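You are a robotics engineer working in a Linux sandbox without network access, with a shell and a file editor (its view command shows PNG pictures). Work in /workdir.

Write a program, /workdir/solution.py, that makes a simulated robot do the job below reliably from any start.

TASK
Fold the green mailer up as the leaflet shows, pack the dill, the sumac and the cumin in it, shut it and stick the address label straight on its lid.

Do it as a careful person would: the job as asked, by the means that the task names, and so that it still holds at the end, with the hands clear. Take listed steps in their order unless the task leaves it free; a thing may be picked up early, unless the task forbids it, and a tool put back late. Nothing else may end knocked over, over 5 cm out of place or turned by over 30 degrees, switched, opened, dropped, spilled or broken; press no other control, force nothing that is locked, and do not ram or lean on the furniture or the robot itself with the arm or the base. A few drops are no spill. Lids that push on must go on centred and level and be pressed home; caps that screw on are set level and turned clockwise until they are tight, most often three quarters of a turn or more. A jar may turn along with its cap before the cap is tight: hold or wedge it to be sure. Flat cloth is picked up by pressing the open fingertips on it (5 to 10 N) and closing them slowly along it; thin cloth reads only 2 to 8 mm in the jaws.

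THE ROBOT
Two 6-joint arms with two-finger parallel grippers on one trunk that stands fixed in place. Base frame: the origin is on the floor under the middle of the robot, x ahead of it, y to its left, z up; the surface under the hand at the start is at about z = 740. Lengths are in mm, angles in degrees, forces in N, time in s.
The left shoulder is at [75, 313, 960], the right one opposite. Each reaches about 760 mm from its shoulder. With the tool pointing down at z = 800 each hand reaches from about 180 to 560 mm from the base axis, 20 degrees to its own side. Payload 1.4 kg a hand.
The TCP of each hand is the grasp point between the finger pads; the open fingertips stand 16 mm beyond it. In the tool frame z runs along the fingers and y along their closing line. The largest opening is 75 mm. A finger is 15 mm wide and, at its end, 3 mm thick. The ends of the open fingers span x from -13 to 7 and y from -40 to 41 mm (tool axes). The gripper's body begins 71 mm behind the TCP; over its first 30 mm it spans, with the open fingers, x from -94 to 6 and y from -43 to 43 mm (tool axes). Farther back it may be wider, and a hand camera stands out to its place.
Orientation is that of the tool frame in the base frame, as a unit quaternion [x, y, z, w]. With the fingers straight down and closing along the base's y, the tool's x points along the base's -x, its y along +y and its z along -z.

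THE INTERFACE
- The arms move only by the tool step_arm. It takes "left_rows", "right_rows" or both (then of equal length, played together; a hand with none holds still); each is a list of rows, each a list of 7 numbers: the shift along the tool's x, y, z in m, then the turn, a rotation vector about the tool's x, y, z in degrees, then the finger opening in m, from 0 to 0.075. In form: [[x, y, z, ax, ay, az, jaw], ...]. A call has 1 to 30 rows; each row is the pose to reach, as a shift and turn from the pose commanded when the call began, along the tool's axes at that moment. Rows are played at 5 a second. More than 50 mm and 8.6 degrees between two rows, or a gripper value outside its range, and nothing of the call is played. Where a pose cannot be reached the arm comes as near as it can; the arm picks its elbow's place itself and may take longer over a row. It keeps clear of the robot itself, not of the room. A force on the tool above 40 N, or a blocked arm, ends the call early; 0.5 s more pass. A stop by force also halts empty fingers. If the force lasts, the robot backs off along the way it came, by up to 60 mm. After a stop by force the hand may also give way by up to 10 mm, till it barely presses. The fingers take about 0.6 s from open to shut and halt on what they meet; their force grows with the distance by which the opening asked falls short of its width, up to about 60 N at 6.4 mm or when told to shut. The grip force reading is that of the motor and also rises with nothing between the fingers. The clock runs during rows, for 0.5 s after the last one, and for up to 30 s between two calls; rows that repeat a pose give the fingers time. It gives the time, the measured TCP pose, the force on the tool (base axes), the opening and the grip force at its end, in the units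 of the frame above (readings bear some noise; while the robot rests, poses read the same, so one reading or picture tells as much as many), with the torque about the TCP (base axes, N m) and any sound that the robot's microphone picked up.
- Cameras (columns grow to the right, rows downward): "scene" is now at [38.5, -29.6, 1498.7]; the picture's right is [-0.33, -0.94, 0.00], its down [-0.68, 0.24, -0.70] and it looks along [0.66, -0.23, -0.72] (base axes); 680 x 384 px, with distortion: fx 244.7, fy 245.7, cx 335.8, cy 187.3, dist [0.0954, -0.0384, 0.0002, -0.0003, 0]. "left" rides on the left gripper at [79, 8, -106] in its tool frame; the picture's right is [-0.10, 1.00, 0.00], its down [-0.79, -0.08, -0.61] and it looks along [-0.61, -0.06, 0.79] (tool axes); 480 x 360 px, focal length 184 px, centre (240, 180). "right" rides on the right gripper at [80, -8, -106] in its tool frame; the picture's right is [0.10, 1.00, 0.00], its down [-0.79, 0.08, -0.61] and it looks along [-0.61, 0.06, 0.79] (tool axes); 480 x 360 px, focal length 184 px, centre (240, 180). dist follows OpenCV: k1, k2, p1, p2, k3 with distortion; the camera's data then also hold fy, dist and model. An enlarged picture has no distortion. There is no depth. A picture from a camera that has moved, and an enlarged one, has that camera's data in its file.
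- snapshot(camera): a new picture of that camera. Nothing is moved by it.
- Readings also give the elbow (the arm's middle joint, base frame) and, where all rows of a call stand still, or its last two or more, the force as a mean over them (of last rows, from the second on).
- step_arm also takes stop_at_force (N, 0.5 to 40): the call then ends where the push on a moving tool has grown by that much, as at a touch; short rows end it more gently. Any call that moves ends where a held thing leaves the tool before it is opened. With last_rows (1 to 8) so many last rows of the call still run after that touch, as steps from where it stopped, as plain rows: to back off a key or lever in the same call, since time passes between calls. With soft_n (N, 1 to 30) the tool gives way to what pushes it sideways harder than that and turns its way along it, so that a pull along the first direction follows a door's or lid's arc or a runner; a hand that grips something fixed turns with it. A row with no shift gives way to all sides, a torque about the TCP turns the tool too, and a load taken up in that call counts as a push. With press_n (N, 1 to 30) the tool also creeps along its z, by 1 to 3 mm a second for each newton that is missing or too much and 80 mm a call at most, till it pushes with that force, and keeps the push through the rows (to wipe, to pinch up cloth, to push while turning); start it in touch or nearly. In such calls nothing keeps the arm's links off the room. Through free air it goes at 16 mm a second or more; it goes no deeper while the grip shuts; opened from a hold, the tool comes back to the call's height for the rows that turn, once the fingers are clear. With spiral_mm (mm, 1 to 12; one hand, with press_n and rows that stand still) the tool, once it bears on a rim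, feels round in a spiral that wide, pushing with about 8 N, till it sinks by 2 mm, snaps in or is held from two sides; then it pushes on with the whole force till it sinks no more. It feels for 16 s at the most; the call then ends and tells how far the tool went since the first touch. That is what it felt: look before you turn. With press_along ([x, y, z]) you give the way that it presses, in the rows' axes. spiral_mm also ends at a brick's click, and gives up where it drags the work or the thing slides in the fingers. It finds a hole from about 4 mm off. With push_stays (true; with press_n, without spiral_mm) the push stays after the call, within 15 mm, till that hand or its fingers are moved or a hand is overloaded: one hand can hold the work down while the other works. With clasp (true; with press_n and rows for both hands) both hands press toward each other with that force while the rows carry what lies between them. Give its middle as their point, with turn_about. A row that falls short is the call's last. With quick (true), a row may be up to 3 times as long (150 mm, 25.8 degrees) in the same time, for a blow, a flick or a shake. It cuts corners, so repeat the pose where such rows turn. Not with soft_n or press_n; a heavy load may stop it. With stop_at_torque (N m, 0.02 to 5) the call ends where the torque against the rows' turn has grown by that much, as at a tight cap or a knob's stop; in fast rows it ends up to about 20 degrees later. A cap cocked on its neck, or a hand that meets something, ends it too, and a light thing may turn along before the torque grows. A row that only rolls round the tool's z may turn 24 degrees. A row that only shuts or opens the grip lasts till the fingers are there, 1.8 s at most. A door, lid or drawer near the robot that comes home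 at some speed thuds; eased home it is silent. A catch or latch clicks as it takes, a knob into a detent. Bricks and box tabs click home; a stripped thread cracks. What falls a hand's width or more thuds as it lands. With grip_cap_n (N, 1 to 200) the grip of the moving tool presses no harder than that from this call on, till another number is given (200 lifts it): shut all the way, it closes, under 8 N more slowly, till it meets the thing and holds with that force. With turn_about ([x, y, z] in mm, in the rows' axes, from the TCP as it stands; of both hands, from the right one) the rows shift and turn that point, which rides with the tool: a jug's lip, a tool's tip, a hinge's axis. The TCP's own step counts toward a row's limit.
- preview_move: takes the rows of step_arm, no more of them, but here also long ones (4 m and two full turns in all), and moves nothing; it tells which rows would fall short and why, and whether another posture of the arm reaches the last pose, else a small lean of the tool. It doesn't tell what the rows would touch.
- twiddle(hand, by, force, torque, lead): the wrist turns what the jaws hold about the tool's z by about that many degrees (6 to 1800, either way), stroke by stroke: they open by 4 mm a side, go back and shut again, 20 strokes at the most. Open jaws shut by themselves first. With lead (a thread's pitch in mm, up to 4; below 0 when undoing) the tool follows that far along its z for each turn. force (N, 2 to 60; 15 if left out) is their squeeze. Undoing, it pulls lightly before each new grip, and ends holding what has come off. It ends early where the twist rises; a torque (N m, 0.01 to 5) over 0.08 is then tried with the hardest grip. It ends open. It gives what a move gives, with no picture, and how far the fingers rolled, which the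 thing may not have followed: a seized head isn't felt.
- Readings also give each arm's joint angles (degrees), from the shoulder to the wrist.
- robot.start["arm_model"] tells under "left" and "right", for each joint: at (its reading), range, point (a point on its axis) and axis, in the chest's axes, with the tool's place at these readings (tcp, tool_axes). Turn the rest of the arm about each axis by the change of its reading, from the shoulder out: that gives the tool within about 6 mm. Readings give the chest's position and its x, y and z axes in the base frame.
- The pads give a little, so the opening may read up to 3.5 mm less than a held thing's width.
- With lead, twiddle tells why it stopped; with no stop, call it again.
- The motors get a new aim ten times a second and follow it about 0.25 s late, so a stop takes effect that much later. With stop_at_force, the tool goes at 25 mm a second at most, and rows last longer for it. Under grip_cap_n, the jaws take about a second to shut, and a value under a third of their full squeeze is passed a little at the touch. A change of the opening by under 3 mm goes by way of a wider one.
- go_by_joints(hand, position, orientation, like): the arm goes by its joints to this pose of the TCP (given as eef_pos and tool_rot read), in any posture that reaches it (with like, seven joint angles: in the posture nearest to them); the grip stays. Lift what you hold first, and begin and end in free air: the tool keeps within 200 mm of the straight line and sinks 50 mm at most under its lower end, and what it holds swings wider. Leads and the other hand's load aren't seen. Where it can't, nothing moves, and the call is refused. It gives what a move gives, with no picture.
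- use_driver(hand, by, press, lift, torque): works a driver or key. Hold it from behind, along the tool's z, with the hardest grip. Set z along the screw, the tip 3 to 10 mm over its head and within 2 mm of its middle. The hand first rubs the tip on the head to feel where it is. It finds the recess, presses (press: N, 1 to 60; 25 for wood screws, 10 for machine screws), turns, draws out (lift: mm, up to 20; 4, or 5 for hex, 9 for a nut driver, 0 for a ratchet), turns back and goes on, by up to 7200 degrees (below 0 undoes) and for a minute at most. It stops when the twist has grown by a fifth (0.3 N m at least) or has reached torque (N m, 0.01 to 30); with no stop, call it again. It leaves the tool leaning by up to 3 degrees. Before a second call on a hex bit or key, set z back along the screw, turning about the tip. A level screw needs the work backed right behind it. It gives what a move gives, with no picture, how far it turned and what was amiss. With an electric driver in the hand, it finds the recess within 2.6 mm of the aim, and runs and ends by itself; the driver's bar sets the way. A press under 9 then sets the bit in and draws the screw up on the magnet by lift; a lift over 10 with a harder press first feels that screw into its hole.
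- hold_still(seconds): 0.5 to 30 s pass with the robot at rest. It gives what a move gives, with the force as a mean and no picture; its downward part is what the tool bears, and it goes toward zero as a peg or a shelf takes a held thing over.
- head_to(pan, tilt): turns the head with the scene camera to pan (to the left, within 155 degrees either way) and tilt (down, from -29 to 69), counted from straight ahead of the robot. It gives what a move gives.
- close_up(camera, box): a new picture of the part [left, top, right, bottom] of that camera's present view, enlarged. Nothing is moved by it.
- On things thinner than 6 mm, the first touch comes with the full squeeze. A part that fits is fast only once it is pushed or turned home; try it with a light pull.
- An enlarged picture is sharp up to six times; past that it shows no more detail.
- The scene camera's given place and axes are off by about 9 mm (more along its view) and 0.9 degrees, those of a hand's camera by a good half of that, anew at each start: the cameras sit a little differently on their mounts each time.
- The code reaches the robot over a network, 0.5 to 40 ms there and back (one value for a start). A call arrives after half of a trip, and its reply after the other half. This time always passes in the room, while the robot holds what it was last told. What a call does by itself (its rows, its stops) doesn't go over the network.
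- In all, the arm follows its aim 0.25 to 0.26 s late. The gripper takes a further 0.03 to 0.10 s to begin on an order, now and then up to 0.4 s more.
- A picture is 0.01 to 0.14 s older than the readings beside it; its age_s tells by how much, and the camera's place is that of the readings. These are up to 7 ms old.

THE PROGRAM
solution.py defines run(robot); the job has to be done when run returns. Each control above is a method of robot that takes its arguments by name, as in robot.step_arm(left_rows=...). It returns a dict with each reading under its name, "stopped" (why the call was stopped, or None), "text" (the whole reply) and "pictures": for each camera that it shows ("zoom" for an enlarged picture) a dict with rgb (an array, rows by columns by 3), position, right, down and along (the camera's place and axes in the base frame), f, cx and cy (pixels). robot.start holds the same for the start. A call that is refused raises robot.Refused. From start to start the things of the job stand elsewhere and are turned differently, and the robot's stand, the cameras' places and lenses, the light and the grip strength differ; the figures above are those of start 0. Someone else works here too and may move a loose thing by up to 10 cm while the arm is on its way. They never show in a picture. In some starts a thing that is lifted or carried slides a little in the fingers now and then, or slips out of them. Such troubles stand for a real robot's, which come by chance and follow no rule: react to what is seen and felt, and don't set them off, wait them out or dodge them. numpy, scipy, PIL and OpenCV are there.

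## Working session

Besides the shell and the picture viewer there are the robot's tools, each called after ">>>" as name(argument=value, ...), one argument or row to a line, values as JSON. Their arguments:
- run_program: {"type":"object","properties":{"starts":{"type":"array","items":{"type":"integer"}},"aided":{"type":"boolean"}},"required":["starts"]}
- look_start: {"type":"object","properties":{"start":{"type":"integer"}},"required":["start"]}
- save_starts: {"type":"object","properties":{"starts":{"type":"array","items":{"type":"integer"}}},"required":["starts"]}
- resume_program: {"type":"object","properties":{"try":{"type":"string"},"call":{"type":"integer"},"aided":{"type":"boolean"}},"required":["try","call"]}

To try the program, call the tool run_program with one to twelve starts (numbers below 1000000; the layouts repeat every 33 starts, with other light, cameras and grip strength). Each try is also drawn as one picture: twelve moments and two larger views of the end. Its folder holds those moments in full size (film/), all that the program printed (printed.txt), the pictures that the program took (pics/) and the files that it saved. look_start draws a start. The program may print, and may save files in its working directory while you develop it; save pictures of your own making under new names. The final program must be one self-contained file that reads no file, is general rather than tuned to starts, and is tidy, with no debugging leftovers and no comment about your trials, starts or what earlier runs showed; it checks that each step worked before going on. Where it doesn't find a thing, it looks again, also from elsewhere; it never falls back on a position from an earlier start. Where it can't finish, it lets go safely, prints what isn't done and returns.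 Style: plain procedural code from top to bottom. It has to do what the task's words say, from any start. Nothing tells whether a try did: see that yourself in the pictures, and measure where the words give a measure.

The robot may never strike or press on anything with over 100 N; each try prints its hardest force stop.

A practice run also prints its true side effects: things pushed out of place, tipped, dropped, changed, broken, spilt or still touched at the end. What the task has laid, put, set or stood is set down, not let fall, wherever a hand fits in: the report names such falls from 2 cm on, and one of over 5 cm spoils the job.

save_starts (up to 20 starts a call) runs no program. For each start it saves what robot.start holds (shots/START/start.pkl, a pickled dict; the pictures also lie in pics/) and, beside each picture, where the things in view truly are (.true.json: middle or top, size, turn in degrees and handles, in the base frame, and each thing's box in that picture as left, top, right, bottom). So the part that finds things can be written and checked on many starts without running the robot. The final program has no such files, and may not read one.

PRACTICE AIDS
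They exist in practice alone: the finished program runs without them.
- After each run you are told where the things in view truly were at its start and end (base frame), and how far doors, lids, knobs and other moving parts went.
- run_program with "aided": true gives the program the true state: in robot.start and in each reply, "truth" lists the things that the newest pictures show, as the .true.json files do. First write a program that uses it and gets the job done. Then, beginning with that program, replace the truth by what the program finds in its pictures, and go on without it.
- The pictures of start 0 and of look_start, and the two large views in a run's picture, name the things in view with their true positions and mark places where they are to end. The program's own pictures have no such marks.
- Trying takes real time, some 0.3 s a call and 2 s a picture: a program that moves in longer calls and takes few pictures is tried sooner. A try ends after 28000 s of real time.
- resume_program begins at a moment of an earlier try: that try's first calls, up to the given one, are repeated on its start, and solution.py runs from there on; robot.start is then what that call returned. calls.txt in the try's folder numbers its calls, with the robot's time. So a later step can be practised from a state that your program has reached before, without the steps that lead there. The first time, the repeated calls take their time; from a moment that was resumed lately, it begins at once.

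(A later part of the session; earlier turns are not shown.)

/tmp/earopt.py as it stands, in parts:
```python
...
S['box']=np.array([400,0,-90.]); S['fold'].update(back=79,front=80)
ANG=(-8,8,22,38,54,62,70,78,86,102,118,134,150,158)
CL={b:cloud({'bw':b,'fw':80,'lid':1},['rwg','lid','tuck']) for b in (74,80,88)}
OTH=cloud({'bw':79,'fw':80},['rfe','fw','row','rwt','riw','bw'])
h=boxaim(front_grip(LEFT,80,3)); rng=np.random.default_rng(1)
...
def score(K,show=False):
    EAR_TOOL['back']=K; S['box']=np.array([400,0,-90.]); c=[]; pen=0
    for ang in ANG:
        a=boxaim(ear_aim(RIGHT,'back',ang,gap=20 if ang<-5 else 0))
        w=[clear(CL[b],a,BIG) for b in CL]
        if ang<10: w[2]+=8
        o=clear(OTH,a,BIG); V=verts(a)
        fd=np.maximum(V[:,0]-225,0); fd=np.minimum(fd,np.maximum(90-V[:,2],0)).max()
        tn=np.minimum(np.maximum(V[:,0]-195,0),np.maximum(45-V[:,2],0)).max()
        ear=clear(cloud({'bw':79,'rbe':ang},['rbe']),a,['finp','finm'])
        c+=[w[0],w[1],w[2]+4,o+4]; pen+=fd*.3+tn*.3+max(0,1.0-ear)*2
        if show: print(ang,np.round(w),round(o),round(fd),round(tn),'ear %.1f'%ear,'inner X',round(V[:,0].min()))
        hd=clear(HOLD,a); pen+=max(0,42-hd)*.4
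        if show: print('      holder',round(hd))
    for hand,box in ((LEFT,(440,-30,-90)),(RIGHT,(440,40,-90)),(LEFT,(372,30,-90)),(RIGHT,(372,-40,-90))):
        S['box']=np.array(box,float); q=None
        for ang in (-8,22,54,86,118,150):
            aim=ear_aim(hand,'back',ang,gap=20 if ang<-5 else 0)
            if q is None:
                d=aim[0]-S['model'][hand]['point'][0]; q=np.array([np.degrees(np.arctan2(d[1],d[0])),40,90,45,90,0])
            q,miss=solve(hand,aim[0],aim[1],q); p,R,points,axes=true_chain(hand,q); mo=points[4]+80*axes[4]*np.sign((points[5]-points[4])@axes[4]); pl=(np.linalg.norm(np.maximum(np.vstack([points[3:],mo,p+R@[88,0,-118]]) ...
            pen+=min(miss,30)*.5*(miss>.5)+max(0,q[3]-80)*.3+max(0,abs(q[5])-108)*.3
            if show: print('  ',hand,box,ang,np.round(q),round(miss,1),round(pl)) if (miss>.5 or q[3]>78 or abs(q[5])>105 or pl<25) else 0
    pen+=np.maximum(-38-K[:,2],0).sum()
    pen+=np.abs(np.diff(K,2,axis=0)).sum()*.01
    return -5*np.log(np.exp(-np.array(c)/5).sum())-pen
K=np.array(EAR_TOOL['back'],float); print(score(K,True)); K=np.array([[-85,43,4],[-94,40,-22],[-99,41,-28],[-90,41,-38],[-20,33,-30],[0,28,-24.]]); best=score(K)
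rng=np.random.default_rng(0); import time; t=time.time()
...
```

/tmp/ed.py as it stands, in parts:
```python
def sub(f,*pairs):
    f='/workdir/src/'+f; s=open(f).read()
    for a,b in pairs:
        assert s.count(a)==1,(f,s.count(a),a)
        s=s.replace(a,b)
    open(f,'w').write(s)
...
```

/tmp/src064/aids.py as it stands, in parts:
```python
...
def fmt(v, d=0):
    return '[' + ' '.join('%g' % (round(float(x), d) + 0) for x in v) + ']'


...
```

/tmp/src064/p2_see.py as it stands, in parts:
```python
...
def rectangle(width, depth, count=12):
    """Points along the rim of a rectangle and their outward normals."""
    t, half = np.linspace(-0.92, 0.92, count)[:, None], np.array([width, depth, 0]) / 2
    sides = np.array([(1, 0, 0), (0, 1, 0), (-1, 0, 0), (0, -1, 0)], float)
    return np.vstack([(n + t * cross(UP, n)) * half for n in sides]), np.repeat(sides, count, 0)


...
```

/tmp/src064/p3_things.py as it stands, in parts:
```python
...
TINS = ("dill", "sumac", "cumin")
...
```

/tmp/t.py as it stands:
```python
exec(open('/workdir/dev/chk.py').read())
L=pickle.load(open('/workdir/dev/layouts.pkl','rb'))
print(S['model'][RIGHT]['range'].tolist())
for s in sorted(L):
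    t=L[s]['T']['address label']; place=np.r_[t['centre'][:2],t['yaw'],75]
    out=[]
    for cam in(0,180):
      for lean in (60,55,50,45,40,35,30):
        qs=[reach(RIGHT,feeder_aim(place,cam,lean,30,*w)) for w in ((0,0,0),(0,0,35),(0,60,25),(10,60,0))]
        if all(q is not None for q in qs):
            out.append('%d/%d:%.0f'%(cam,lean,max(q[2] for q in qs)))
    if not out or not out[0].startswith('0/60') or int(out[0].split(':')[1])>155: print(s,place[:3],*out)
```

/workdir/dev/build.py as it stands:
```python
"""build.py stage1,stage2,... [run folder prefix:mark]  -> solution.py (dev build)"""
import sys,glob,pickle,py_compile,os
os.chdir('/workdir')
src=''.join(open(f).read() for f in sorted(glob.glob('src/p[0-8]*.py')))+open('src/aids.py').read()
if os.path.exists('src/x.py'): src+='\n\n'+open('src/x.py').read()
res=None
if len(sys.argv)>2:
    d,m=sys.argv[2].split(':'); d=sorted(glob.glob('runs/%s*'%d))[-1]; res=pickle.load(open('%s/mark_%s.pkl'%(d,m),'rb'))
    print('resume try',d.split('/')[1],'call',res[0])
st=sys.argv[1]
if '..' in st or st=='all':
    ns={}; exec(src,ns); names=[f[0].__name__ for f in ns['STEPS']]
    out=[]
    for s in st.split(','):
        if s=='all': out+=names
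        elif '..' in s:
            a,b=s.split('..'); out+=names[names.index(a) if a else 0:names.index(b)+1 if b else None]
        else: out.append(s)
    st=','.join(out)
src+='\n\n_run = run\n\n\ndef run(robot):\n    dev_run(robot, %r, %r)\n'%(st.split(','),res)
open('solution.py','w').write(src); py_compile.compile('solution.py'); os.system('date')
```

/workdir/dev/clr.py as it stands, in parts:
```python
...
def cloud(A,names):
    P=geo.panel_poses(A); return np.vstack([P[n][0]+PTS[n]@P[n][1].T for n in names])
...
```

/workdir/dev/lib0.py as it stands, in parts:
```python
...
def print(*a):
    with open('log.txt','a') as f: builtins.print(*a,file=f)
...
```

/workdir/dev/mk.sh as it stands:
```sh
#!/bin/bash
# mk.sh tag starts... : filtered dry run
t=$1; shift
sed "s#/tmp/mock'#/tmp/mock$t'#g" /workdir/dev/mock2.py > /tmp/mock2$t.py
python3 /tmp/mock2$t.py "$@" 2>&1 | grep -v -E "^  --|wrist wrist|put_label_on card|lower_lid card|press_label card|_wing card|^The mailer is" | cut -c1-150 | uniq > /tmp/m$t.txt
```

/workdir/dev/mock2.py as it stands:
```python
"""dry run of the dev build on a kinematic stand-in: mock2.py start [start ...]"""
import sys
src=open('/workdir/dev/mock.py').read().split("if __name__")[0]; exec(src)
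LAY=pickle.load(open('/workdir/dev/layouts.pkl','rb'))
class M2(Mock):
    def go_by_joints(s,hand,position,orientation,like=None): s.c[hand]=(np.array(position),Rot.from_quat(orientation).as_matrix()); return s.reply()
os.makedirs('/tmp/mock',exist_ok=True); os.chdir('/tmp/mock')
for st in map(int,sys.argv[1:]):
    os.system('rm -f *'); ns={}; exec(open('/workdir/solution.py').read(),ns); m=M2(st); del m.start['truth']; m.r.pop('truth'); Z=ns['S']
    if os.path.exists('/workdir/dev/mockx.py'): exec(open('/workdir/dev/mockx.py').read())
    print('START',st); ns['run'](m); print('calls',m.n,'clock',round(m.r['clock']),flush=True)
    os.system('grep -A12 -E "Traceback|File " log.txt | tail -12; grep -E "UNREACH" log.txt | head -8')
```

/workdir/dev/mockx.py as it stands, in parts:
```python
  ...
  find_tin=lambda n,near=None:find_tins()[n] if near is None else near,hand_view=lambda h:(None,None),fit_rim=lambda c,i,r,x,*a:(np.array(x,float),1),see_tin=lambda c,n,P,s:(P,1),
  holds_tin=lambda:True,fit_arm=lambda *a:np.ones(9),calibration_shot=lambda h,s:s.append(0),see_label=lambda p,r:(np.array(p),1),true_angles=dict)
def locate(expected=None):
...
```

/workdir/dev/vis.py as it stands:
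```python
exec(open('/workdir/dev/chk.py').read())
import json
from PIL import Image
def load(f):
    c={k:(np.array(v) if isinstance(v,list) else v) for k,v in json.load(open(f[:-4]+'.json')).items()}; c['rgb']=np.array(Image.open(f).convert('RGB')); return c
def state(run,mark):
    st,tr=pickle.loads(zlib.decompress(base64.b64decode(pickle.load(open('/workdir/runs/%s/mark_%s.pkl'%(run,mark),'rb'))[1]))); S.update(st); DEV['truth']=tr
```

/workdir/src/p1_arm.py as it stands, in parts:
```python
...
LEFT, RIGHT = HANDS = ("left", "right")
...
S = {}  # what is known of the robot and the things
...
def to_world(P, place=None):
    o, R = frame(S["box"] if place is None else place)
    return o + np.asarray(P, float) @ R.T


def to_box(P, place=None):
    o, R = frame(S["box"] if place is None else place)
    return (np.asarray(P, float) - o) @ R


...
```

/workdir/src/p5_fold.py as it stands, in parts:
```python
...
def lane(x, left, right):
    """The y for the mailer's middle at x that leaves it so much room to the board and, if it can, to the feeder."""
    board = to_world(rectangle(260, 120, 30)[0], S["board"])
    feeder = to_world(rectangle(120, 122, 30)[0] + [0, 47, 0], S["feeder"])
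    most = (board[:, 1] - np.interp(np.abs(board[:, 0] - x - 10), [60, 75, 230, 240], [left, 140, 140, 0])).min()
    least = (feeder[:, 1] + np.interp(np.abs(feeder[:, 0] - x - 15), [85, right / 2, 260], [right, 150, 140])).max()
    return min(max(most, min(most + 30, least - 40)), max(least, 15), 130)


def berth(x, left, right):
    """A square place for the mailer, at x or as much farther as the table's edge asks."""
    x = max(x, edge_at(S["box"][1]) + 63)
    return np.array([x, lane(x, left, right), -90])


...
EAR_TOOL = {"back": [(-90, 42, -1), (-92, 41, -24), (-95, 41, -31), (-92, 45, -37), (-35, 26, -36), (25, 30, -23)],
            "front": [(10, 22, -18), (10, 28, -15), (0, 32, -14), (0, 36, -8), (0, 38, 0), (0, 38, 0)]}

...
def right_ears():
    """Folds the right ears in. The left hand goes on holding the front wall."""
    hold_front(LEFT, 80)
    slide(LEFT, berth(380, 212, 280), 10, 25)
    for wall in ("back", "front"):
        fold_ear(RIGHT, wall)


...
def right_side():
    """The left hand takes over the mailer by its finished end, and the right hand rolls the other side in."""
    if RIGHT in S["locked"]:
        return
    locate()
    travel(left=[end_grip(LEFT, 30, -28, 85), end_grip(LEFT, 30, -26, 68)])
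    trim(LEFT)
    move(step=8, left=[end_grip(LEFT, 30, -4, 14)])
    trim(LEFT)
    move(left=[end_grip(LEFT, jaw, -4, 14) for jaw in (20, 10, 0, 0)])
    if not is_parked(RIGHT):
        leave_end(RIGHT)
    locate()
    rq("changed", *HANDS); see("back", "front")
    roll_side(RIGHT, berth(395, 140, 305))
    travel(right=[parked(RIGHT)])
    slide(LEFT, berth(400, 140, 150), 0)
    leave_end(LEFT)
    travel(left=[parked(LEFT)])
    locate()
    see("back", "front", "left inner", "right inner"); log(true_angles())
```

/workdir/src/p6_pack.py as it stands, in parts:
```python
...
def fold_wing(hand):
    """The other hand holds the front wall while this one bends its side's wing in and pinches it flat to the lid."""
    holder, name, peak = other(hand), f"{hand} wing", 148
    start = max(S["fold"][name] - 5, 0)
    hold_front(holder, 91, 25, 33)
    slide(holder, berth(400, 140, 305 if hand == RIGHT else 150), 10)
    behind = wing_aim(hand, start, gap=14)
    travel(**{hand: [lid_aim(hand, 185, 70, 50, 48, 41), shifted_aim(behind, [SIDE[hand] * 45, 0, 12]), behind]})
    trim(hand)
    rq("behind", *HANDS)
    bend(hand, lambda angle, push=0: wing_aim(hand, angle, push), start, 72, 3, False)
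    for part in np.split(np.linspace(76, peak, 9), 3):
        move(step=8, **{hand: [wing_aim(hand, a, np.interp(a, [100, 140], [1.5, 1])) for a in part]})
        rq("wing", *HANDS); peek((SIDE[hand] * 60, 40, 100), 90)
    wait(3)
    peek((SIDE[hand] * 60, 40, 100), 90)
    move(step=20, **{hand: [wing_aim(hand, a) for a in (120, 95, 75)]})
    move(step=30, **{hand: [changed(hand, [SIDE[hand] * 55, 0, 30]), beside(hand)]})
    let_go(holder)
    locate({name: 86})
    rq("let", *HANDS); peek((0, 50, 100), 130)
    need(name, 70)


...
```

```bash
cd /workdir; sed -i "s/holds_tin=lambda:True,/holds_tin=lambda:True,front_rim_shows=lambda:True,/" dev/mockx.py; (EDGE=10 dev/mk.sh a 7 13 9 2 3 24 &  EDGE=10 dev/mk.sh b 10 12 20 29 15 30; wait); cat /tmp/ma.txt /tmp/mb.txt
```

```text
START 7
call 64 crease_back OBST 8 body feeder row 7/8
call 68 crease_back OBST 9 body feeder row 0/13
call 89 right_ears OBST 7 body feeder row 2/9
calls 264 clock 639
START 13
calls 261 clock 636
START 9
calls 258 clock 623
START 2
call 62 crease_back OBST 8 body feeder row 7/8
call 66 crease_back OBST 9 body feeder row 0/13
calls 262 clock 641
START 3
call 38 raise_lid right body 6 yawm row 9
call 41 raise_lid right body 9 yawm row 0
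call 65 crease_back OBST 5 body feeder row 7/8
call 69 crease_back OBST 6 body feeder row 0/13
call 130 right_side OBST 6 body feeder row 10/11
call 239 put_label_on OBST 8 cam feeder row 6/8
calls 268 clock 654
START 24
call 38 raise_lid right body 8 yawm row 9
call 77 left_ears left body 2 yawm row 20
calls 265 clock 642
START 10
calls 262 clock 642
START 12
call 62 crease_back OBST 6 body feeder row 7/8
call 66 crease_back OBST 7 body feeder row 0/13
call 187 right_wing OBST 3 cam feeder row 5/7
call 188 right_wing OBST 7 cam feeder row 0/4
call 194 right_wing OBST 5 cam feeder row 0/8
calls 262 clock 640
START 20
call 164 pack hands (8.7, 'Lbody', 'table') row 5
call 165 pack hands (8.6, 'Lbody', 'table') row 0
call 166 pack hands (8.6, 'Lbody', 'table') row 0
calls 267 clock 651
START 29
call 31 raise_lid OBST 7 finp cumin row 18/19
call 33 raise_lid OBST 7 body cumin row 0/4
calls 261 clock 632
START 15
calls 263 clock 639
START 30
call 33 raise_lid OBST 5 body dill row 18/19
call 38 raise_lid right body 8 yawm row 9
call 77 left_ears left body 2 yawm row 20
call 94 right_ears OBST 10 cam feeder row 5/10
call 96 right_ears OBST 7 cam feeder row 4/5
call 97 right_ears OBST 1 cam feeder row 0/5
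call 129 right_side OBST 4 body feeder row 10/11
call 130 right_side OBST 7 body feeder row 0/3
calls 267 clock 648
```

```bash
cd /workdir; cat > /tmp/t2.py <<'EOF'
exec(open('/workdir/dev/vis.py').read())
LAY=pickle.load(open('/workdir/dev/layouts.pkl','rb'))
for st in range(33):
    T=LAY[st]['T']; l=T['address label']; S['feeder']=np.array([*l['centre'][:2],l['yaw'],75.])
    d,s,c=[np.array(T[n]['centre']) for n in TINS]; al=c-d; S['board']=np.r_[((d+c)/2)[:2],np.degrees(np.arctan2(al[1],al[0]))]
    S['edge']=np.array([LAY[st]['edge'][0]+8,0.]); S['box']=np.array([372,0,-90.])
    out=[]
    for a in ((372,215,222),(380,212,280),(395,140,305),(400,140,305)):
        b=berth(*a); F=to_box(to_world(rectangle(120,122,10)[0]+[0,47,0],S['feeder']),b); B=to_box(to_world(rectangle(260,120,10)[0],S['board']),b)
        k=F[:,0].argmin(); m=np.abs(B[:,1])<55
        out.append('%s F%s B%d'%(fmt(b[:2]),fmt(F[k,:2]),B[m,0].max() if m.any() else -999))
    print(st,' | '.join(out))
EOF
python3 /tmp/t2.py
```

```text
0 [398 15] F[354 111] B-999 | [398 15] F[354 111] B-999 | [398 15] F[354 111] B-999 | [400 15] F[354 109] B-999
1 [372 15] F[263 127] B-253 | [380 15] F[263 119] B-243 | [395 56] F[304 104] B-203 | [400 57] F[305 99] B-202
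2 [377 27] F[222 76] B-317 | [380 85] F[280 73] B-259 | [395 110] F[305 58] B-226 | [400 110] F[305 53] B-226
3 [372 47] F[222 59] B-306 | [380 105] F[280 51] B-248 | [395 130] F[305 36] B-216 | [400 130] F[305 31] B-216
4 [372 15] F[350 115] B-999 | [380 15] F[350 107] B-999 | [395 15] F[350 92] B-999 | [400 15] F[350 87] B-999
5 [393 15] F[282 184] B-999 | [393 15] F[282 184] B-999 | [395 15] F[282 182] B-999 | [400 15] F[282 177] B-999
6 [372 15] F[257 18] B-270 | [380 38] F[280 10] B-247 | [395 63] F[305 -5] B-222 | [400 63] F[305 -10] B-222
7 [372 1] F[208 113] B-215 | [380 32] F[239 105] B-184 | [395 76] F[283 90] B-140 | [400 76] F[283 85] B-140
8 [372 15] F[235 17] B-297 | [380 42] F[262 9] B-245 | [395 85] F[305 -6] B-169 | [400 85] F[305 -11] B-169
9 [423 -15] F[269 189] B-231 | [423 -12] F[272 189] B-228 | [423 15] F[299 189] B-201 | [423 15] F[299 189] B-201
10 [372 50] F[182 118] B-999 | [380 130] F[262 110] B-999 | [395 130] F[262 95] B-406 | [400 130] F[262 90] B-380
11 [380 15] F[320 153] B-999 | [380 15] F[320 153] B-999 | [395 15] F[320 138] B-320 | [400 15] F[320 133] B-312
12 [388 73] F[212 166] B-325 | [388 130] F[269 166] B-268 | [395 130] F[269 159] B-268 | [400 130] F[269 154] B-268
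13 [432 15] F[289 223] B-422 | [432 15] F[289 223] B-422 | [432 15] F[289 223] B-422 | [432 15] F[289 223] B-422
14 [396 15] F[380 157] B-271 | [396 15] F[380 157] B-271 | [396 15] F[380 157] B-271 | [400 15] F[380 153] B-260
15 [428 15] F[335 193] B-307 | [428 15] F[335 193] B-307 | [428 15] F[335 193] B-307 | [428 15] F[335 193] B-307
16 [372 15] F[302 152] B-231 | [380 15] F[302 144] B-231 | [395 15] F[302 129] B-216 | [400 15] F[302 124] B-216
17 [372 15] F[313 134] B-999 | [380 15] F[313 126] B-999 | [395 15] F[313 111] B-264 | [400 15] F[313 106] B-256
18 [399 -25] F[283 107] B-215 | [399 -22] F[286 107] B-212 | [399 15] F[323 107] B-175 | [400 15] F[323 106] B-175
19 [372 15] F[284 38] B-252 | [380 15] F[284 30] B-252 | [395 36] F[305 15] B-231 | [400 36] F[305 10] B-231
20 [380 15] F[300 64] B-999 | [380 15] F[300 64] B-999 | [395 20] F[305 49] B-999 | [400 20] F[305 44] B-999
21 [372 15] F[301 42] B-241 | [380 15] F[301 34] B-241 | [395 19] F[305 19] B-237 | [400 19] F[305 14] B-231
22 [372 -41] F[338 -36] B-215 | [380 -38] F[341 -44] B-212 | [395 15] F[394 -59] B-159 | [400 15] F[394 -64] B-159
23 [374 15] F[298 124] B-302 | [380 15] F[298 118] B-302 | [395 19] F[302 103] B-297 | [400 22] F[305 98] B-294
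24 [372 15] F[342 35] B-264 | [380 15] F[342 27] B-263 | [395 15] F[342 12] B-263 | [400 15] F[342 7] B-263
25 [377 15] F[198 207] B-999 | [380 24] F[207 204] B-491 | [395 69] F[253 189] B-434 | [400 72] F[255 184] B-411
26 [399 15] F[180 156] B-999 | [399 19] F[184 156] B-999 | [399 44] F[209 156] B-999 | [400 47] F[212 155] B-999
27 [372 15] F[283 97] B-331 | [380 15] F[283 89] B-331 | [395 37] F[305 74] B-308 | [400 37] F[305 69] B-308
28 [379 7] F[316 58] B-248 | [380 10] F[319 57] B-245 | [395 15] F[323 42] B-207 | [400 15] F[323 37] B-207
29 [422 -13] F[312 242] B-242 | [422 -13] F[312 242] B-242 | [422 -13] F[312 242] B-242 | [422 -13] F[312 242] B-242
30 [372 15] F[251 27] B-228 | [380 25] F[262 19] B-215 | [395 69] F[305 4] B-170 | [400 69] F[305 -1] B-168
31 [385 15] F[298 122] B-278 | [385 15] F[298 122] B-278 | [395 15] F[298 112] B-278 | [400 19] F[302 107] B-274
32 [373 15] F[248 199] B-261 | [380 15] F[248 192] B-261 | [395 15] F[248 177] B-261 | [400 15] F[248 172] B-261
```

```bash
cd /workdir; python3 - <<'EOF'
s=open('/tmp/earopt.py').read()
s=s.replace("'back']=K","'front']=K").replace("RIGHT,'back',ang","RIGHT,'front',ang").replace("hand,'back',ang","hand,'front',ang")
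s=s.replace("OTH=cloud({'bw':79,'fw':80},['rfe','fw','row','rwt','riw','bw'])","OTH=cloud({'bw':79,'fw':80,'rbe':88},['rbe','fw','row','rwt','riw','bw'])")
s=s.replace("cloud({'bw':79,'rbe':ang},['rbe'])","cloud({'fw':80,'rfe':ang},['rfe'])").replace("V[:,0]-225","V[:,0]-238").replace(",150,158)",",150)").replace("(74,80,88)","(70,79,85)")
i=s.index("K=np.array(EAR_TOOL['back']"); j=s.index("\n",i)
s=s[:i]+"K=np.array(EAR_TOOL['front'],float); best=score(K,True); print(best)"+s[j:]
s=s.replace("<260","<200")
open('/tmp/earopt2.py','w').write(s)
EOF
python3 /tmp/earopt2.py | paste -sd' ' | sed 's/ holder \([0-9-]*\)/ H\1\n/g' | tr -s ' '
```

```text
-8 [ 99 99 107] 31 3 0 ear 18.2 inner X 56 H65
 8 [99. 93. 92.] 9 11 0 ear 2.0 inner X 66 H76
 22 [99. 86. 76.] 13 15 0 ear 0.3 inner X 74 H84
 38 [93. 78. 68.] 15 17 0 ear 3.2 inner X 82 H91
 54 [82. 66. 55.] 20 20 0 ear 4.3 inner X 80 H88
 62 [76. 61. 50.] 22 22 0 ear 4.5 inner X 79 H88
 70 [70. 55. 45.] 25 23 0 ear 5.9 inner X 77 H87
 78 [65. 50. 39.] 27 25 0 ear 6.2 inner X 75 H85
 86 [59. 45. 36.] 26 26 0 ear 6.2 inner X 72 H83
 102 [50. 37. 27.] 21 22 0 ear 8.0 inner X 66 H79
 118 [46. 34. 25.] 20 13 0 ear 8.5 inner X 59 H74
 134 [50. 39. 30.] 21 6 0 ear 7.3 inner X 52 H67
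 150 [55. 44. 37.] 13 0 0 ear 6.1 inner X 45 H60
 left (372, 30, -90) -8 [ 35. 13. 156. -14. 82. -63.] 0.0 5 right (372, -40, -90) -8 [ 34. 12. 157. -15. 82. -61.] 0.1 5 -67.1661775840525 [[36.0, 19.0, -5.0], [47.0, 27.0, -11.0], [-0.0, 20.0, 5.0], [-2.0, 21.0, -11.0], [0.0, 25.0, -7.0], [9.0, 28.0, 5.0]] -8 [ 99. 99. 102.] 33 0 0 ear 13.3 inner X 47 H63
 8 [91. 81. 83.] 21 0 0 ear 1.1 inner X 62 H74
 22 [90. 79. 71.] 21 0 0 ear 3.9 inner X 73 H81
 38 [69. 57. 49.] 14 5 0 ear 0.4 inner X 60 H71
 54 [50. 37. 27.] 26 0 0 ear 3.3 inner X 59 H71
 62 [53. 39. 29.] 27 0 0 ear 3.1 inner X 56 H68
 70 [54. 41. 32.] 26 0 0 ear 2.8 inner X 51 H64
 78 [59. 45. 35.] 25 0 0 ear 2.2 inner X 46 H60
 86 [63. 48. 39.] 25 0 0 ear 1.3 inner X 40 H55
 102 [57. 44. 35.] 22 0 0 ear 3.1 inner X 36 H50
 118 [56. 44. 34.] 23 0 0 ear 3.2 inner X 31 H45
 134 [50. 38. 30.] 21 0 0 ear 4.2 inner X 25 H44
 150 [45. 37. 27.] 18 0 0 ear 5.5 inner X 19 H43
 left (372, 30, -90) 22 [ 23. 16. 151. -5. 70. -110.] 0.0 31 right (372, -40, -90) 22 [ 23. 15. 152. -6. 70. -108.] 0.0 31 6.306409320148699
```

```bash
cd /workdir; python3 - <<'EOF'
exec(open('dev/ed.py').read())
sub('p5_fold.py',
('''    least = (feeder[:, 1] + np.interp(np.abs(feeder[:, 0] - x - 15), [85, right / 2, 260], [right, 150, 140])).max()
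    return min(max(most, min(most + 30, least - 40)), max(least, 15), 130)''',
'''    widths = [right, np.clip(right - 55, 150, 240), 150, 140]
    least = (feeder[:, 1] + np.interp(np.abs(feeder[:, 0] - x - 15), [85, 170, 205, 260], widths)).max()
    return min(max(most, min(most + 30, least - 30)), max(least, 15), 145)'''),
('berth(380, 212, 280)','berth(380, 212, 295)'),
('[(10, 22, -18), (10, 28, -15), (0, 32, -14), (0, 36, -8), (0, 38, 0), (0, 38, 0)]','[(10, 22, -11), (10, 26, -12), (0, 28, -12), (0, 30, -8), (0, 32, 0), (0, 33, 0)]'),
('berth(395, 140, 305)','berth(395, 140, 312)'))
sub('p6_pack.py',('305 if hand == RIGHT','312 if hand == RIGHT'))
EOF
python3 dev/build.py all; sed -i 's/(380,212,280),(395,140,305),(400,140,305)/(380,212,295),(395,140,312)/' /tmp/t2.py; python3 /tmp/t2.py | awk 'NR==3||NR==4||NR==8||NR==9||NR==10||NR==11||NR==13||NR==26||NR==27||NR==31||NR==33'; (EDGE=8 dev/mk.sh a $(seq 0 16) &  EDGE=8 dev/mk.sh b $(seq 17 32); wait); cat /tmp/ma.txt /tmp/mb.txt | grep -v "^calls" | grep -v "OBST \(7\|8\|9\|10\) \|body [5-9] yawm" | paste -sd' ' | sed 's/START/\nS/g; s/call [0-9]* //g; s/row [0-9/]*/;/g' | awk 'NF>2'
```

```text
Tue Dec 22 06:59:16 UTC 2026
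2 [377 27] F[222 76] B-317 | [380 100] F[295 73] B-244 | [395 117] F[312 58] B-219
3 [372 47] F[222 59] B-306 | [380 120] F[295 51] B-233 | [395 137] F[312 36] B-209
7 [372 1] F[208 113] B-215 | [380 34] F[241 105] B-182 | [395 76] F[283 90] B-140
8 [372 15] F[235 17] B-297 | [380 45] F[265 9] B-242 | [395 92] F[312 -6] B-162
9 [423 -15] F[269 189] B-231 | [423 -12] F[272 189] B-228 | [423 15] F[299 189] B-201
10 [372 78] F[210 118] B-999 | [380 145] F[277 110] B-999 | [395 145] F[277 95] B-391
12 [388 73] F[212 166] B-324 | [388 145] F[284 166] B-253 | [395 145] F[284 159] B-253
25 [377 15] F[198 207] B-999 | [380 51] F[234 204] B-464 | [395 76] F[260 189] B-427
26 [399 23] F[188 156] B-999 | [399 96] F[261 156] B-999 | [399 103] F[268 156] B-999
30 [372 15] F[251 27] B-228 | [380 29] F[265 19] B-212 | [395 76] F[312 4] B-163
32 [373 15] F[248 199] B-261 | [380 15] F[248 192] B-261 | [395 18] F[251 177] B-258
Still running in the background as job /tmp/bash_jobs.1000/777ba6dbf6c1 (pid 16343).
```

```bash
tail -n +13 /tmp/bash_jobs.1000/777ba6dbf6c1/stdout
```

```text
S 3 crease_back OBST 5 body feeder ; crease_back OBST 6 body feeder ; 
S 4 raise_lid OBST 6 body sumac ; 
S 6 right_side OBST 4 body feeder ; 
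S 8 right_side OBST 4 body feeder ; right_side OBST 6 body feeder ; 
S 12 crease_back OBST 6 body feeder ; 
S 16 raise_lid OBST 5 body dill ; 
S 20 pack hands (8.7, 'Lbody', 'table') ; pack hands (8.6, 'Lbody', 'table') ; pack hands (8.6, 'Lbody', 'table') ; 
S 21 raise_lid OBST 6 body dill ; left_side left body 5 camc ; right_side left body 7 camc ; right_side right body 5 camc ; 
S 22 put_label_on right body 10 yawm ; put_label_on right body 10 yawm ; 
S 30 raise_lid OBST 4 body dill ; raise_lid right body 10 yawm ; right_side OBST 4 body feeder ; right_side OBST 6 body feeder ; 
```

```bash
cd /workdir; sed -i 's/berth(395, 140, 312)/berth(395, 140, 318)/' src/p5_fold.py; python3 dev/build.py all
```

```text
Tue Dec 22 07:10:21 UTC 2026
```

>>> run_program(
  starts=[38,41,44,47,49,50,52,54,56,59,61,64],
  aided=true,
)

```text
start 38: the program ran to its end; ended at 808 s after 551 calls; force stops 0; side effects: none; picture: runs/065_start38/film.png
truly, at the start (base frame, mm): green mailer middle [457.0, -37.0, 741.0], turned -120.0 degrees; dill middle [524.0, 291.0, 759.0], turned -60.0 degrees; green mailer inside top [460.0, -39.0, 743.0], turned -120.0 degrees; sumac middle [598.0, 333.0, 759.0], turned -60.0 degrees; cumin middle [672.0, 375.0, 759.0], turned -60.0 degrees; address label middle [561.0, -326.0, 815.0], turned -113.0 degrees; green mailer right inner wall middle [366.0, -191.0, 741.0], turned to 0.0 degrees (shut 90.0, open 0.0); green mailer right wall top middle [381.0, -166.0, 741.0], turned to -0.0 degrees (shut 90.0, open 0.0); label feeder middle [606.0, -345.0, 777.0], turned -113.0 degrees; green mailer right outer wall middle [396.0, -140.0, 741.0], turned to -0.0 degrees (shut 90.0, open 0.0); green mailer right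 back ear middle [463.0, -167.0, 741.0], turned to 0.0 degrees (shut 90.0, open 0.0); green mailer right lid wing middle [530.0, -197.0, 741.0], turned to 0.0 degrees (shut 90.0, open 0.0); green mailer right front ear middle [339.0, -95.0, 741.0], turned to -0.0 degrees (shut 90.0, open 0.0); white parcel board middle [598.0, 333.0, 744.0], turned -60.0 degrees
truly, at the end (base frame, mm): green mailer middle [423.0, 12.0, 741.0], turned -92.0 degrees; cumin middle [431.0, 69.0, 754.0], turned -142.0 degrees; address label middle [426.0, -8.0, 794.0], turned -91.0 degrees; green mailer left wall top middle [426.0, 103.0, 795.0], turned to 80.8 degrees (shut 90.0, open 0.0); green mailer left front ear middle [398.0, 103.0, 767.0], turned to 89.4 degrees (shut 90.0, open 0.0); white parcel board middle [598.0, 333.0, 744.0], turned -60.0 degrees; green mailer left outer wall middle [426.0, 106.0, 768.0], turned to 89.5 degrees (shut 90.0, open 0.0); label feeder middle [606.0, -345.0, 777.0], turned -113.0 degrees; green mailer left inner wall middle [425.0, 99.0, 770.0], turned to 98.3 degrees (shut 90.0, open 0.0)
truly, parts that move: green mailer right inner wall turns from 90 (shut) to 0 (open) degrees: 0 at the start, 0 to 109.3 on the way, 98.7 at the end; green mailer right wall top turns from 90 (shut) to 0 (open) degrees: -0 at the start, -0.8 to 92.4 on the way, 80.4 at the end; green mailer right outer wall turns from 90 (shut) to 0 (open) degrees: -0 at the start, -0.1 to 90.1 on the way, 89.5 at the end; green mailer right back ear turns from 90 (shut) to 0 (open) degrees: 0 at the start, -3.9 to 151.2 on the way, 89.4 at the end; green mailer right lid wing turns from 90 (shut) to 0 (open) degrees: 0 at the start, 0 to 149.5 on the way, 88.8 at the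 end; green mailer right front ear turns from 90 (shut) to 0 (open) degrees: -0 at the start, -2.2 to 167.7 on the way, 89.4 at the end; green mailer front wall turns from 90 (shut) to 0 (open) degrees: 0 at the start, -0.9 to 135.5 on the way, 88.8 at the end; green mailer left front ear turns from 90 (shut) to 0 (open) degrees: -0 at the start, -2.2 to 167.6 on the way, 89.4 at the end
The mailer is folded, packed, shut and labelled.

start 41: the program ran to its end; ended at 826 s after 555 calls; force stops 0; side effects: none; picture: runs/065_start41/film.png
truly, at the start (base frame, mm): green mailer middle [390.0, 27.0, 741.0], turned -102.0 degrees; dill middle [483.0, 314.0, 759.0], turned 19.0 degrees; green mailer inside top [394.0, 26.0, 743.0], turned -102.0 degrees; sumac middle [456.0, 395.0, 759.0], turned 19.0 degrees; cumin middle [429.0, 475.0, 759.0], turned 19.0 degrees; address label middle [384.0, -281.0, 815.0], turned -103.0 degrees; green mailer right front ear middle [297.0, -65.0, 741.0], turned to -0.0 degrees (shut 90.0, open 0.0); green mailer front wall middle [319.0, 42.0, 741.0], turned to 0.0 degrees (shut 90.0, open 0.0); green mailer right outer wall middle [365.0, -90.0, 741.0], turned to -0.0 degrees (shut 90.0, open 0.0); green mailer left inner wall middle [428.0, 202.0, 741.0], turned to -0.0 degrees (shut 90.0, open 0.0); green mailer left front ear middle [344.0, 149.0, 741.0], turned to -0.0 degrees (shut 90.0, open 0.0); green mailer left wall top middle [422.0, 173.0, 741.0], turned to -0.0 degrees (shut 90.0, open 0.0); green mailer right wall top middle [358.0, -120.0, 741.0], turned to -0.0 degrees (shut 90.0, open 0.0); green mailer left outer wall middle [416.0, 144.0, 741.0], turned to -0.0 degrees (shut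 90.0, open 0.0); green mailer right inner wall middle [352.0, -148.0, 741.0], turned to 0.0 degrees (shut 90.0, open 0.0); white parcel board middle [456.0, 395.0, 744.0], turned 19.0 degrees
truly, at the end (base frame, mm): green mailer middle [404.0, 3.0, 741.0], turned -91.0 degrees; cumin middle [411.0, 51.0, 754.0], turned -66.0 degrees; address label middle [408.0, -16.0, 794.0], turned -90.0 degrees; white parcel board middle [458.0, 399.0, 744.0], turned 20.0 degrees; label feeder middle [431.0, -293.0, 777.0], turned -103.0 degrees; green mailer left wall top middle [405.0, 93.0, 795.0], turned to 81.4 degrees (shut 90.0, open 0.0); green mailer left front ear middle [378.0, 94.0, 767.0], turned to 89.4 degrees (shut 90.0, open 0.0); green mailer left outer wall middle [405.0, 97.0, 768.0], turned to 89.5 degrees (shut 90.0, open 0.0)
truly, parts that move: green mailer right front ear turns from 90 (shut) to 0 (open) degrees: -0 at the start, -2.4 to 164.8 on the way, 89.4 at the end; green mailer front wall turns from 90 (shut) to 0 (open) degrees: 0 at the start, -1.6 to 135.6 on the way, 88.8 at the end; green mailer right outer wall turns from 90 (shut) to 0 (open) degrees: -0 at the start, -0.1 to 90.3 on the way, 89.5 at the end; green mailer left inner wall turns from 90 (shut) to 0 (open) degrees: -0 at the start, -0 to 108.8 on the way, 97.7 at the end; green mailer left front ear turns from 90 (shut) to 0 (open) degrees: -0 at the start, -2.4 to 168.1 on the way, 89.4 at the end; green mailer left wall top turns from 90 (shut) to 0 (open) degrees: -0 at the start, -0 to 97.3 on the way, 81.4 at the end; green mailer right wall top turns from 90 (shut) to 0 (open) degrees: -0 at the start, -0.7 to 97.5 on the way, 80.6 at the end; green mailer left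 outer wall turns from 90 (shut) to 0 (open) degrees: -0 at the start, -0 to 90.5 on the way, 89.5 at the end
The mailer is folded, packed, shut and labelled.

start 44: the program ran to its end; ended at 813 s after 554 calls; force stops 0; side effects: none; picture: runs/065_start44/film.png
truly, at the start (base frame, mm): green mailer middle [463.0, -112.0, 741.0], turned -114.0 degrees; dill middle [664.0, 326.0, 759.0], turned 73.0 degrees; green mailer inside top [466.0, -114.0, 743.0], turned -114.0 degrees; cumin middle [501.0, 375.0, 759.0], turned 73.0 degrees; address label middle [450.0, -392.0, 815.0], turned -74.0 degrees; green mailer left front ear middle [442.0, 18.0, 741.0], turned to -0.0 degrees (shut 90.0, open 0.0); green mailer left inner wall middle [536.0, 51.0, 741.0], turned to -0.0 degrees (shut 90.0, open 0.0); green mailer left wall top middle [524.0, 25.0, 741.0], turned to -0.0 degrees (shut 90.0, open 0.0); green mailer left outer wall middle [512.0, -2.0, 741.0], turned to -0.0 degrees (shut 90.0, open 0.0); label feeder middle [496.0, -378.0, 777.0], turned -74.0 degrees; green mailer front wall middle [396.0, -82.0, 741.0], turned to 0.0 degrees (shut 90.0, open 0.0); green mailer right inner wall middle [389.0, -275.0, 741.0], turned to 0.0 degrees (shut 90.0, open 0.0); white parcel board middle [583.0, 350.0, 744.0], turned 73.0 degrees; green mailer right wall top middle [401.0, -249.0, 741.0], turned to -0.0 degrees (shut 90.0, open 0.0); green mailer left back ear middle [573.0, -41.0, 741.0], turned to 0.0 degrees (shut 90.0, open 0.0); green mailer right outer wall middle [413.0, -221.0, 741.0], turned to -0.0 degrees (shut 90.0, open 0.0)
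truly, at the end (base frame, mm): green mailer middle [433.0, 13.0, 741.0], turned -75.0 degrees; cumin middle [426.0, 62.0, 754.0], turned 20.0 degrees; address label middle [440.0, -5.0, 794.0], turned -75.0 degrees; label feeder middle [496.0, -378.0, 777.0], turned -74.0 degrees; green mailer left wall top middle [410.0, 100.0, 795.0], turned to 82.7 degrees (shut 90.0, open 0.0); white parcel board middle [584.0, 351.0, 744.0], turned 73.0 degrees; green mailer left front ear middle [383.0, 93.0, 767.0], turned to 89.4 degrees (shut 90.0, open 0.0)
truly, parts that move: green mailer left front ear turns from 90 (shut) to 0 (open) degrees: -0 at the start, -7.5 to 169.7 on the way, 89.4 at the end; green mailer left inner wall turns from 90 (shut) to 0 (open) degrees: -0 at the start, -0 to 109.3 on the way, 96.4 at the end; green mailer left wall top turns from 90 (shut) to 0 (open) degrees: -0 at the start, -0 to 98.8 on the way, 82.7 at the end; green mailer left outer wall turns from 90 (shut) to 0 (open) degrees: -0 at the start, -0.1 to 90.5 on the way, 89.5 at the end; green mailer front wall turns from 90 (shut) to 0 (open) degrees: 0 at the start, 0 to 138.3 on the way, 87.9 at the end; green mailer right inner wall turns from 90 (shut) to 0 (open) degrees: 0 at the start, 0 to 108.2 on the way, 97.5 at the end; green mailer right wall top turns from 90 (shut) to 0 (open) degrees: -0 at the start, -0.8 to 99.4 on the way, 81.6 at the end; green mailer left back ear turns from 90 (shut) to 0 (open) degrees: 0 at the start, -1.1 to 152.5 on the way, 89.4 at the end
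The mailer is folded, packed, shut and labelled.

start 47: the program ran to its end; ended at 813 s after 564 calls; force stops 0; side effects: none; picture: runs/065_start47/film.png
truly, at the start (base frame, mm): green mailer middle [464.0, -53.0, 741.0], turned -83.0 degrees; dill middle [593.0, 280.0, 759.0], turned 66.0 degrees; green mailer inside top [468.0, -53.0, 743.0], turned -83.0 degrees; sumac middle [516.0, 314.0, 759.0], turned 66.0 degrees; cumin middle [438.0, 349.0, 759.0], turned 66.0 degrees; address label middle [540.0, -424.0, 815.0], turned -111.0 degrees; green mailer front wall middle [392.0, -63.0, 741.0], turned to 0.0 degrees (shut 90.0, open 0.0); green mailer right front ear middle [407.0, -171.0, 741.0], turned to -0.0 degrees (shut 90.0, open 0.0); green mailer right outer wall middle [480.0, -172.0, 741.0], turned to -0.0 degrees (shut 90.0, open 0.0); green mailer left front ear middle [379.0, 46.0, 741.0], turned to -0.0 degrees (shut 90.0, open 0.0); green mailer right wall top middle [484.0, -202.0, 741.0], turned to -0.0 degrees (shut 90.0, open 0.0); green mailer right inner wall middle [487.0, -231.0, 741.0], turned to 0.0 degrees (shut 90.0, open 0.0); green mailer left outer wall middle [449.0, 66.0, 741.0], turned to -0.0 degrees (shut 90.0, open 0.0); green mailer right back ear middle [549.0, -153.0, 741.0], turned to 0.0 degrees (shut 90.0, open 0.0); green mailer back wall middle [537.0, -44.0, 741.0], turned to -0.0 degrees (shut 90.0, open 0.0); green mailer left wall top middle [445.0, 95.0, 741.0], turned to -0.0 degrees (shut 90.0, open 0.0)
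truly, at the end (base frame, mm): green mailer middle [392.0, 16.0, 741.0], turned -89.0 degrees; cumin middle [396.0, 62.0, 754.0], turned 3.0 degrees; address label middle [394.0, 1.0, 794.0], turned -89.0 degrees; white parcel board middle [516.0, 314.0, 744.0], turned 66.0 degrees; label feeder middle [584.0, -441.0, 777.0], turned -111.0 degrees; green mailer left wall top middle [391.0, 106.0, 795.0], turned to 82.1 degrees (shut 90.0, open 0.0); green mailer left front ear middle [364.0, 106.0, 767.0], turned to 89.4 degrees (shut 90.0, open 0.0); green mailer left outer wall middle [391.0, 110.0, 768.0], turned to 89.5 degrees (shut 90.0, open 0.0); green mailer left inner wall middle [391.0, 103.0, 770.0], turned to 97.1 degrees (shut 90.0, open 0.0); green mailer left lid wing middle [392.0, 99.0, 773.0], turned to 88.8 degrees (shut 90.0, open 0.0)
truly, parts that move: green mailer front wall turns from 90 (shut) to 0 (open) degrees: 0 at the start, 0 to 136.5 on the way, 88.8 at the end; green mailer right front ear turns from 90 (shut) to 0 (open) degrees: -0 at the start, -3.9 to 165.8 on the way, 89.4 at the end; green mailer right outer wall turns from 90 (shut) to 0 (open) degrees: -0 at the start, -0.1 to 90.2 on the way, 89.5 at the end; green mailer left front ear turns from 90 (shut) to 0 (open) degrees: -0 at the start, -3.9 to 168.2 on the way, 89.4 at the end; green mailer right wall top turns from 90 (shut) to 0 (open) degrees: -0 at the start, -0.7 to 98.6 on the way, 80.6 at the end; green mailer right inner wall turns from 90 (shut) to 0 (open) degrees: 0 at the start, 0 to 109.6 on the way, 98.5 at the end; green mailer left outer wall turns from 90 (shut) to 0 (open) degrees: -0 at the start, -0.1 to 90.5 on the way, 89.5 at the end; green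 mailer right back ear turns from 90 (shut) to 0 (open) degrees: 0 at the start, -4.2 to 154.1 on the way, 89.4 at the end
Trouble in pack: the cumin is not where it was seen.
The mailer is folded, packed, shut and labelled.

start 49: the program ran to its end; ended at 819 s after 572 calls; force stops 0; side effects: none; picture: runs/065_start49/film.png
truly, at the start (base frame, mm): green mailer middle [419.0, -71.0, 741.0], turned -68.0 degrees; dill middle [511.0, 259.0, 759.0], turned 58.0 degrees; green mailer inside top [423.0, -70.0, 743.0], turned -68.0 degrees; sumac middle [439.0, 304.0, 759.0], turned 58.0 degrees; cumin middle [367.0, 349.0, 759.0], turned 58.0 degrees; address label middle [433.0, -364.0, 815.0], turned -80.0 degrees; green mailer front wall middle [351.0, -98.0, 741.0], turned to 0.0 degrees (shut 90.0, open 0.0); green mailer right front ear middle [393.0, -200.0, 741.0], turned to -0.0 degrees (shut 90.0, open 0.0); green mailer left front ear middle [312.0, 4.0, 741.0], turned to -0.0 degrees (shut 90.0, open 0.0); green mailer right outer wall middle [463.0, -183.0, 741.0], turned to -0.0 degrees (shut 90.0, open 0.0); green mailer left outer wall middle [375.0, 40.0, 741.0], turned to -0.0 degrees (shut 90.0, open 0.0); green mailer right wall top middle [474.0, -211.0, 741.0], turned to -0.0 degrees (shut 90.0, open 0.0); green mailer back wall middle [487.0, -44.0, 741.0], turned to -0.0 degrees (shut 90.0, open 0.0); green mailer left wall top middle [364.0, 68.0, 741.0], turned to -0.0 degrees (shut 90.0, open 0.0); green mailer right inner wall middle [485.0, -238.0, 741.0], turned to 0.0 degrees (shut 90.0, open 0.0); green mailer right back ear middle [526.0, -147.0, 741.0], turned to 0.0 degrees (shut 90.0, open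 0.0)
truly, at the end (base frame, mm): green mailer middle [397.0, 3.0, 741.0], turned -88.0 degrees; dill middle [402.0, -47.0, 754.0], turned 3.0 degrees; cumin middle [400.0, 46.0, 754.0], turned -10.0 degrees; address label middle [402.0, -18.0, 794.0], turned -88.0 degrees; white parcel board middle [439.0, 304.0, 744.0], turned 58.0 degrees; label feeder middle [480.0, -356.0, 777.0], turned -80.0 degrees; green mailer left wall top middle [394.0, 93.0, 795.0], turned to 81.9 degrees (shut 90.0, open 0.0); green mailer left front ear middle [367.0, 92.0, 767.0], turned to 89.4 degrees (shut 90.0, open 0.0); green mailer left outer wall middle [394.0, 96.0, 768.0], turned to 89.5 degrees (shut 90.0, open 0.0); green mailer left inner wall middle [394.0, 89.0, 770.0], turned to 97.3 degrees (shut 90.0, open 0.0)
truly, parts that move: green mailer front wall turns from 90 (shut) to 0 (open) degrees: 0 at the start, -1.7 to 136.1 on the way, 87.3 at the end; green mailer right front ear turns from 90 (shut) to 0 (open) degrees: -0 at the start, -3.3 to 164.6 on the way, 89.4 at the end; green mailer left front ear turns from 90 (shut) to 0 (open) degrees: -0 at the start, -3.3 to 168.1 on the way, 89.4 at the end; green mailer right outer wall turns from 90 (shut) to 0 (open) degrees: -0 at the start, -0.2 to 90.3 on the way, 89.5 at the end; green mailer left outer wall turns from 90 (shut) to 0 (open) degrees: -0 at the start, -0.1 to 90.5 on the way, 89.5 at the end; green mailer right wall top turns from 90 (shut) to 0 (open) degrees: -0 at the start, -0.7 to 98.9 on the way, 81.2 at the end; green mailer back wall turns from 90 (shut) to 0 (open) degrees: -0 at the start, -0 to 91.5 on the way, 91.4 at the end; green mailer left wall top turns from 90 (shut)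 to 0 (open) degrees: -0 at the start, -0 to 98.5 on the way, 81.9 at the end
Trouble in put_label_on: the label stayed on its feeder.
The mailer is folded, packed, shut and labelled.

start 50: the program ran to its end; ended at 800 s after 543 calls; force stops 0; side effects: none; picture: runs/065_start50/film.png
truly, at the start (base frame, mm): green mailer middle [392.0, -9.0, 741.0], turned -99.0 degrees; dill middle [614.0, 417.0, 759.0], turned 143.0 degrees; green mailer inside top [396.0, -9.0, 743.0], turned -99.0 degrees; sumac middle [563.0, 349.0, 759.0], turned 143.0 degrees; cumin middle [512.0, 282.0, 759.0], turned 143.0 degrees; address label middle [498.0, -358.0, 815.0], turned -106.0 degrees; green mailer right front ear middle [304.0, -106.0, 741.0], turned to -0.0 degrees (shut 90.0, open 0.0); green mailer front wall middle [321.0, 3.0, 741.0], turned to 0.0 degrees (shut 90.0, open 0.0); green mailer right outer wall middle [373.0, -127.0, 741.0], turned to -0.0 degrees (shut 90.0, open 0.0); green mailer right wall top middle [368.0, -157.0, 741.0], turned to -0.0 degrees (shut 90.0, open 0.0); green mailer right inner wall middle [364.0, -185.0, 741.0], turned to 0.0 degrees (shut 90.0, open 0.0); green mailer right back ear middle [445.0, -129.0, 741.0], turned to 0.0 degrees (shut 90.0, open 0.0); green mailer left front ear middle [340.0, 111.0, 741.0], turned to -0.0 degrees (shut 90.0, open 0.0); green mailer back wall middle [465.0, -20.0, 741.0], turned to -0.0 degrees (shut 90.0, open 0.0); green mailer left outer wall middle [412.0, 110.0, 741.0], turned to -0.0 degrees (shut 90.0, open 0.0); green mailer right lid wing middle [519.0, -132.0, 741.0], turned to 0.0 degrees (shut 90.0, open 0.0)
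truly, at the end (base frame, mm): green mailer middle [411.0, 19.0, 741.0], turned -88.0 degrees; dill middle [416.0, -27.0, 754.0], turned 72.0 degrees; cumin middle [413.0, 67.0, 754.0], turned 86.0 degrees; address label middle [414.0, -1.0, 794.0], turned -88.0 degrees; label feeder middle [544.0, -372.0, 777.0], turned -106.0 degrees; white parcel board middle [563.0, 349.0, 744.0], turned 143.0 degrees; green mailer left wall top middle [408.0, 109.0, 795.0], turned to 81.8 degrees (shut 90.0, open 0.0); green mailer left front ear middle [381.0, 109.0, 767.0], turned to 89.4 degrees (shut 90.0, open 0.0); green mailer left outer wall middle [408.0, 113.0, 768.0], turned to 89.5 degrees (shut 90.0, open 0.0); green mailer left inner wall middle [408.0, 106.0, 770.0], turned to 97.4 degrees (shut 90.0, open 0.0); green mailer left lid wing middle [409.0, 102.0, 773.0], turned to 88.8 degrees (shut 90.0, open 0.0)
truly, parts that move: green mailer right front ear turns from 90 (shut) to 0 (open) degrees: -0 at the start, -2.5 to 166.9 on the way, 89.4 at the end; green mailer front wall turns from 90 (shut) to 0 (open) degrees: 0 at the start, -1.5 to 135.7 on the way, 88.8 at the end; green mailer right outer wall turns from 90 (shut) to 0 (open) degrees: -0 at the start, -0.1 to 90.3 on the way, 89.5 at the end; green mailer right wall top turns from 90 (shut) to 0 (open) degrees: -0 at the start, -0.7 to 99 on the way, 82.4 at the end; green mailer right inner wall turns from 90 (shut) to 0 (open) degrees: 0 at the start, 0 to 104.7 on the way, 96.8 at the end; green mailer right back ear turns from 90 (shut) to 0 (open) degrees: 0 at the start, -3.7 to 155.8 on the way, 89.4 at the end; green mailer left front ear turns from 90 (shut) to 0 (open) degrees: -0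 at the start, -2.5 to 167.6 on the way, 89.4 at the end; green mailer back wall turns from 90 (shut) to 0 (open) degrees: -0 at the start, -0 to 91.5 on the way, 91.4 at the end
The mailer is folded, packed, shut and labelled.

start 52: the program ran to its end; ended at 870 s after 592 calls; force stops 1, the hardest at 40 N; side effects: none; picture: runs/065_start52/film.png
truly, at the start (base frame, mm): green mailer middle [365.0, -44.0, 741.0], turned -89.0 degrees; dill middle [336.0, 478.0, 759.0], turned -147.0 degrees; green mailer inside top [369.0, -44.0, 743.0], turned -89.0 degrees; sumac middle [382.0, 407.0, 759.0], turned -147.0 degrees; cumin middle [428.0, 335.0, 759.0], turned -147.0 degrees; address label middle [399.0, -329.0, 815.0], turned -109.0 degrees; white parcel board middle [382.0, 407.0, 744.0], turned -147.0 degrees; green mailer front wall middle [293.0, -44.0, 741.0], turned to 0.0 degrees (shut 90.0, open 0.0); green mailer left inner wall middle [364.0, 135.0, 741.0], turned to -0.0 degrees (shut 90.0, open 0.0); green mailer right front ear middle [295.0, -154.0, 741.0], turned to -0.0 degrees (shut 90.0, open 0.0); green mailer left front ear middle [293.0, 66.0, 741.0], turned to -0.0 degrees (shut 90.0, open 0.0); green mailer left wall top middle [364.0, 106.0, 741.0], turned to -0.0 degrees (shut 90.0, open 0.0); green mailer right outer wall middle [367.0, -164.0, 741.0], turned to -0.0 degrees (shut 90.0, open 0.0); green mailer left outer wall middle [364.0, 76.0, 741.0], turned to -0.0 degrees (shut 90.0, open 0.0); green mailer right wall top middle [367.0, -193.0, 741.0], turned to -0.0 degrees (shut 90.0, open 0.0); green mailer back wall middle [439.0, -43.0, 741.0], turned to -0.0 degrees (shut 90.0, open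 0.0)
truly, at the end (base frame, mm): green mailer middle [404.0, 9.0, 741.0], turned -89.0 degrees; dill middle [411.0, -44.0, 754.0], turned 119.0 degrees; cumin middle [407.0, 58.0, 754.0], turned 150.0 degrees; address label middle [407.0, -7.0, 794.0], turned -88.0 degrees; white parcel board middle [385.0, 404.0, 744.0], turned -147.0 degrees; label feeder middle [445.0, -345.0, 777.0], turned -109.0 degrees; green mailer left wall top middle [401.0, 99.0, 795.0], turned to 83.2 degrees (shut 90.0, open 0.0); green mailer left front ear middle [374.0, 99.0, 767.0], turned to 89.4 degrees (shut 90.0, open 0.0); green mailer left outer wall middle [401.0, 103.0, 768.0], turned to 89.5 degrees (shut 90.0, open 0.0)
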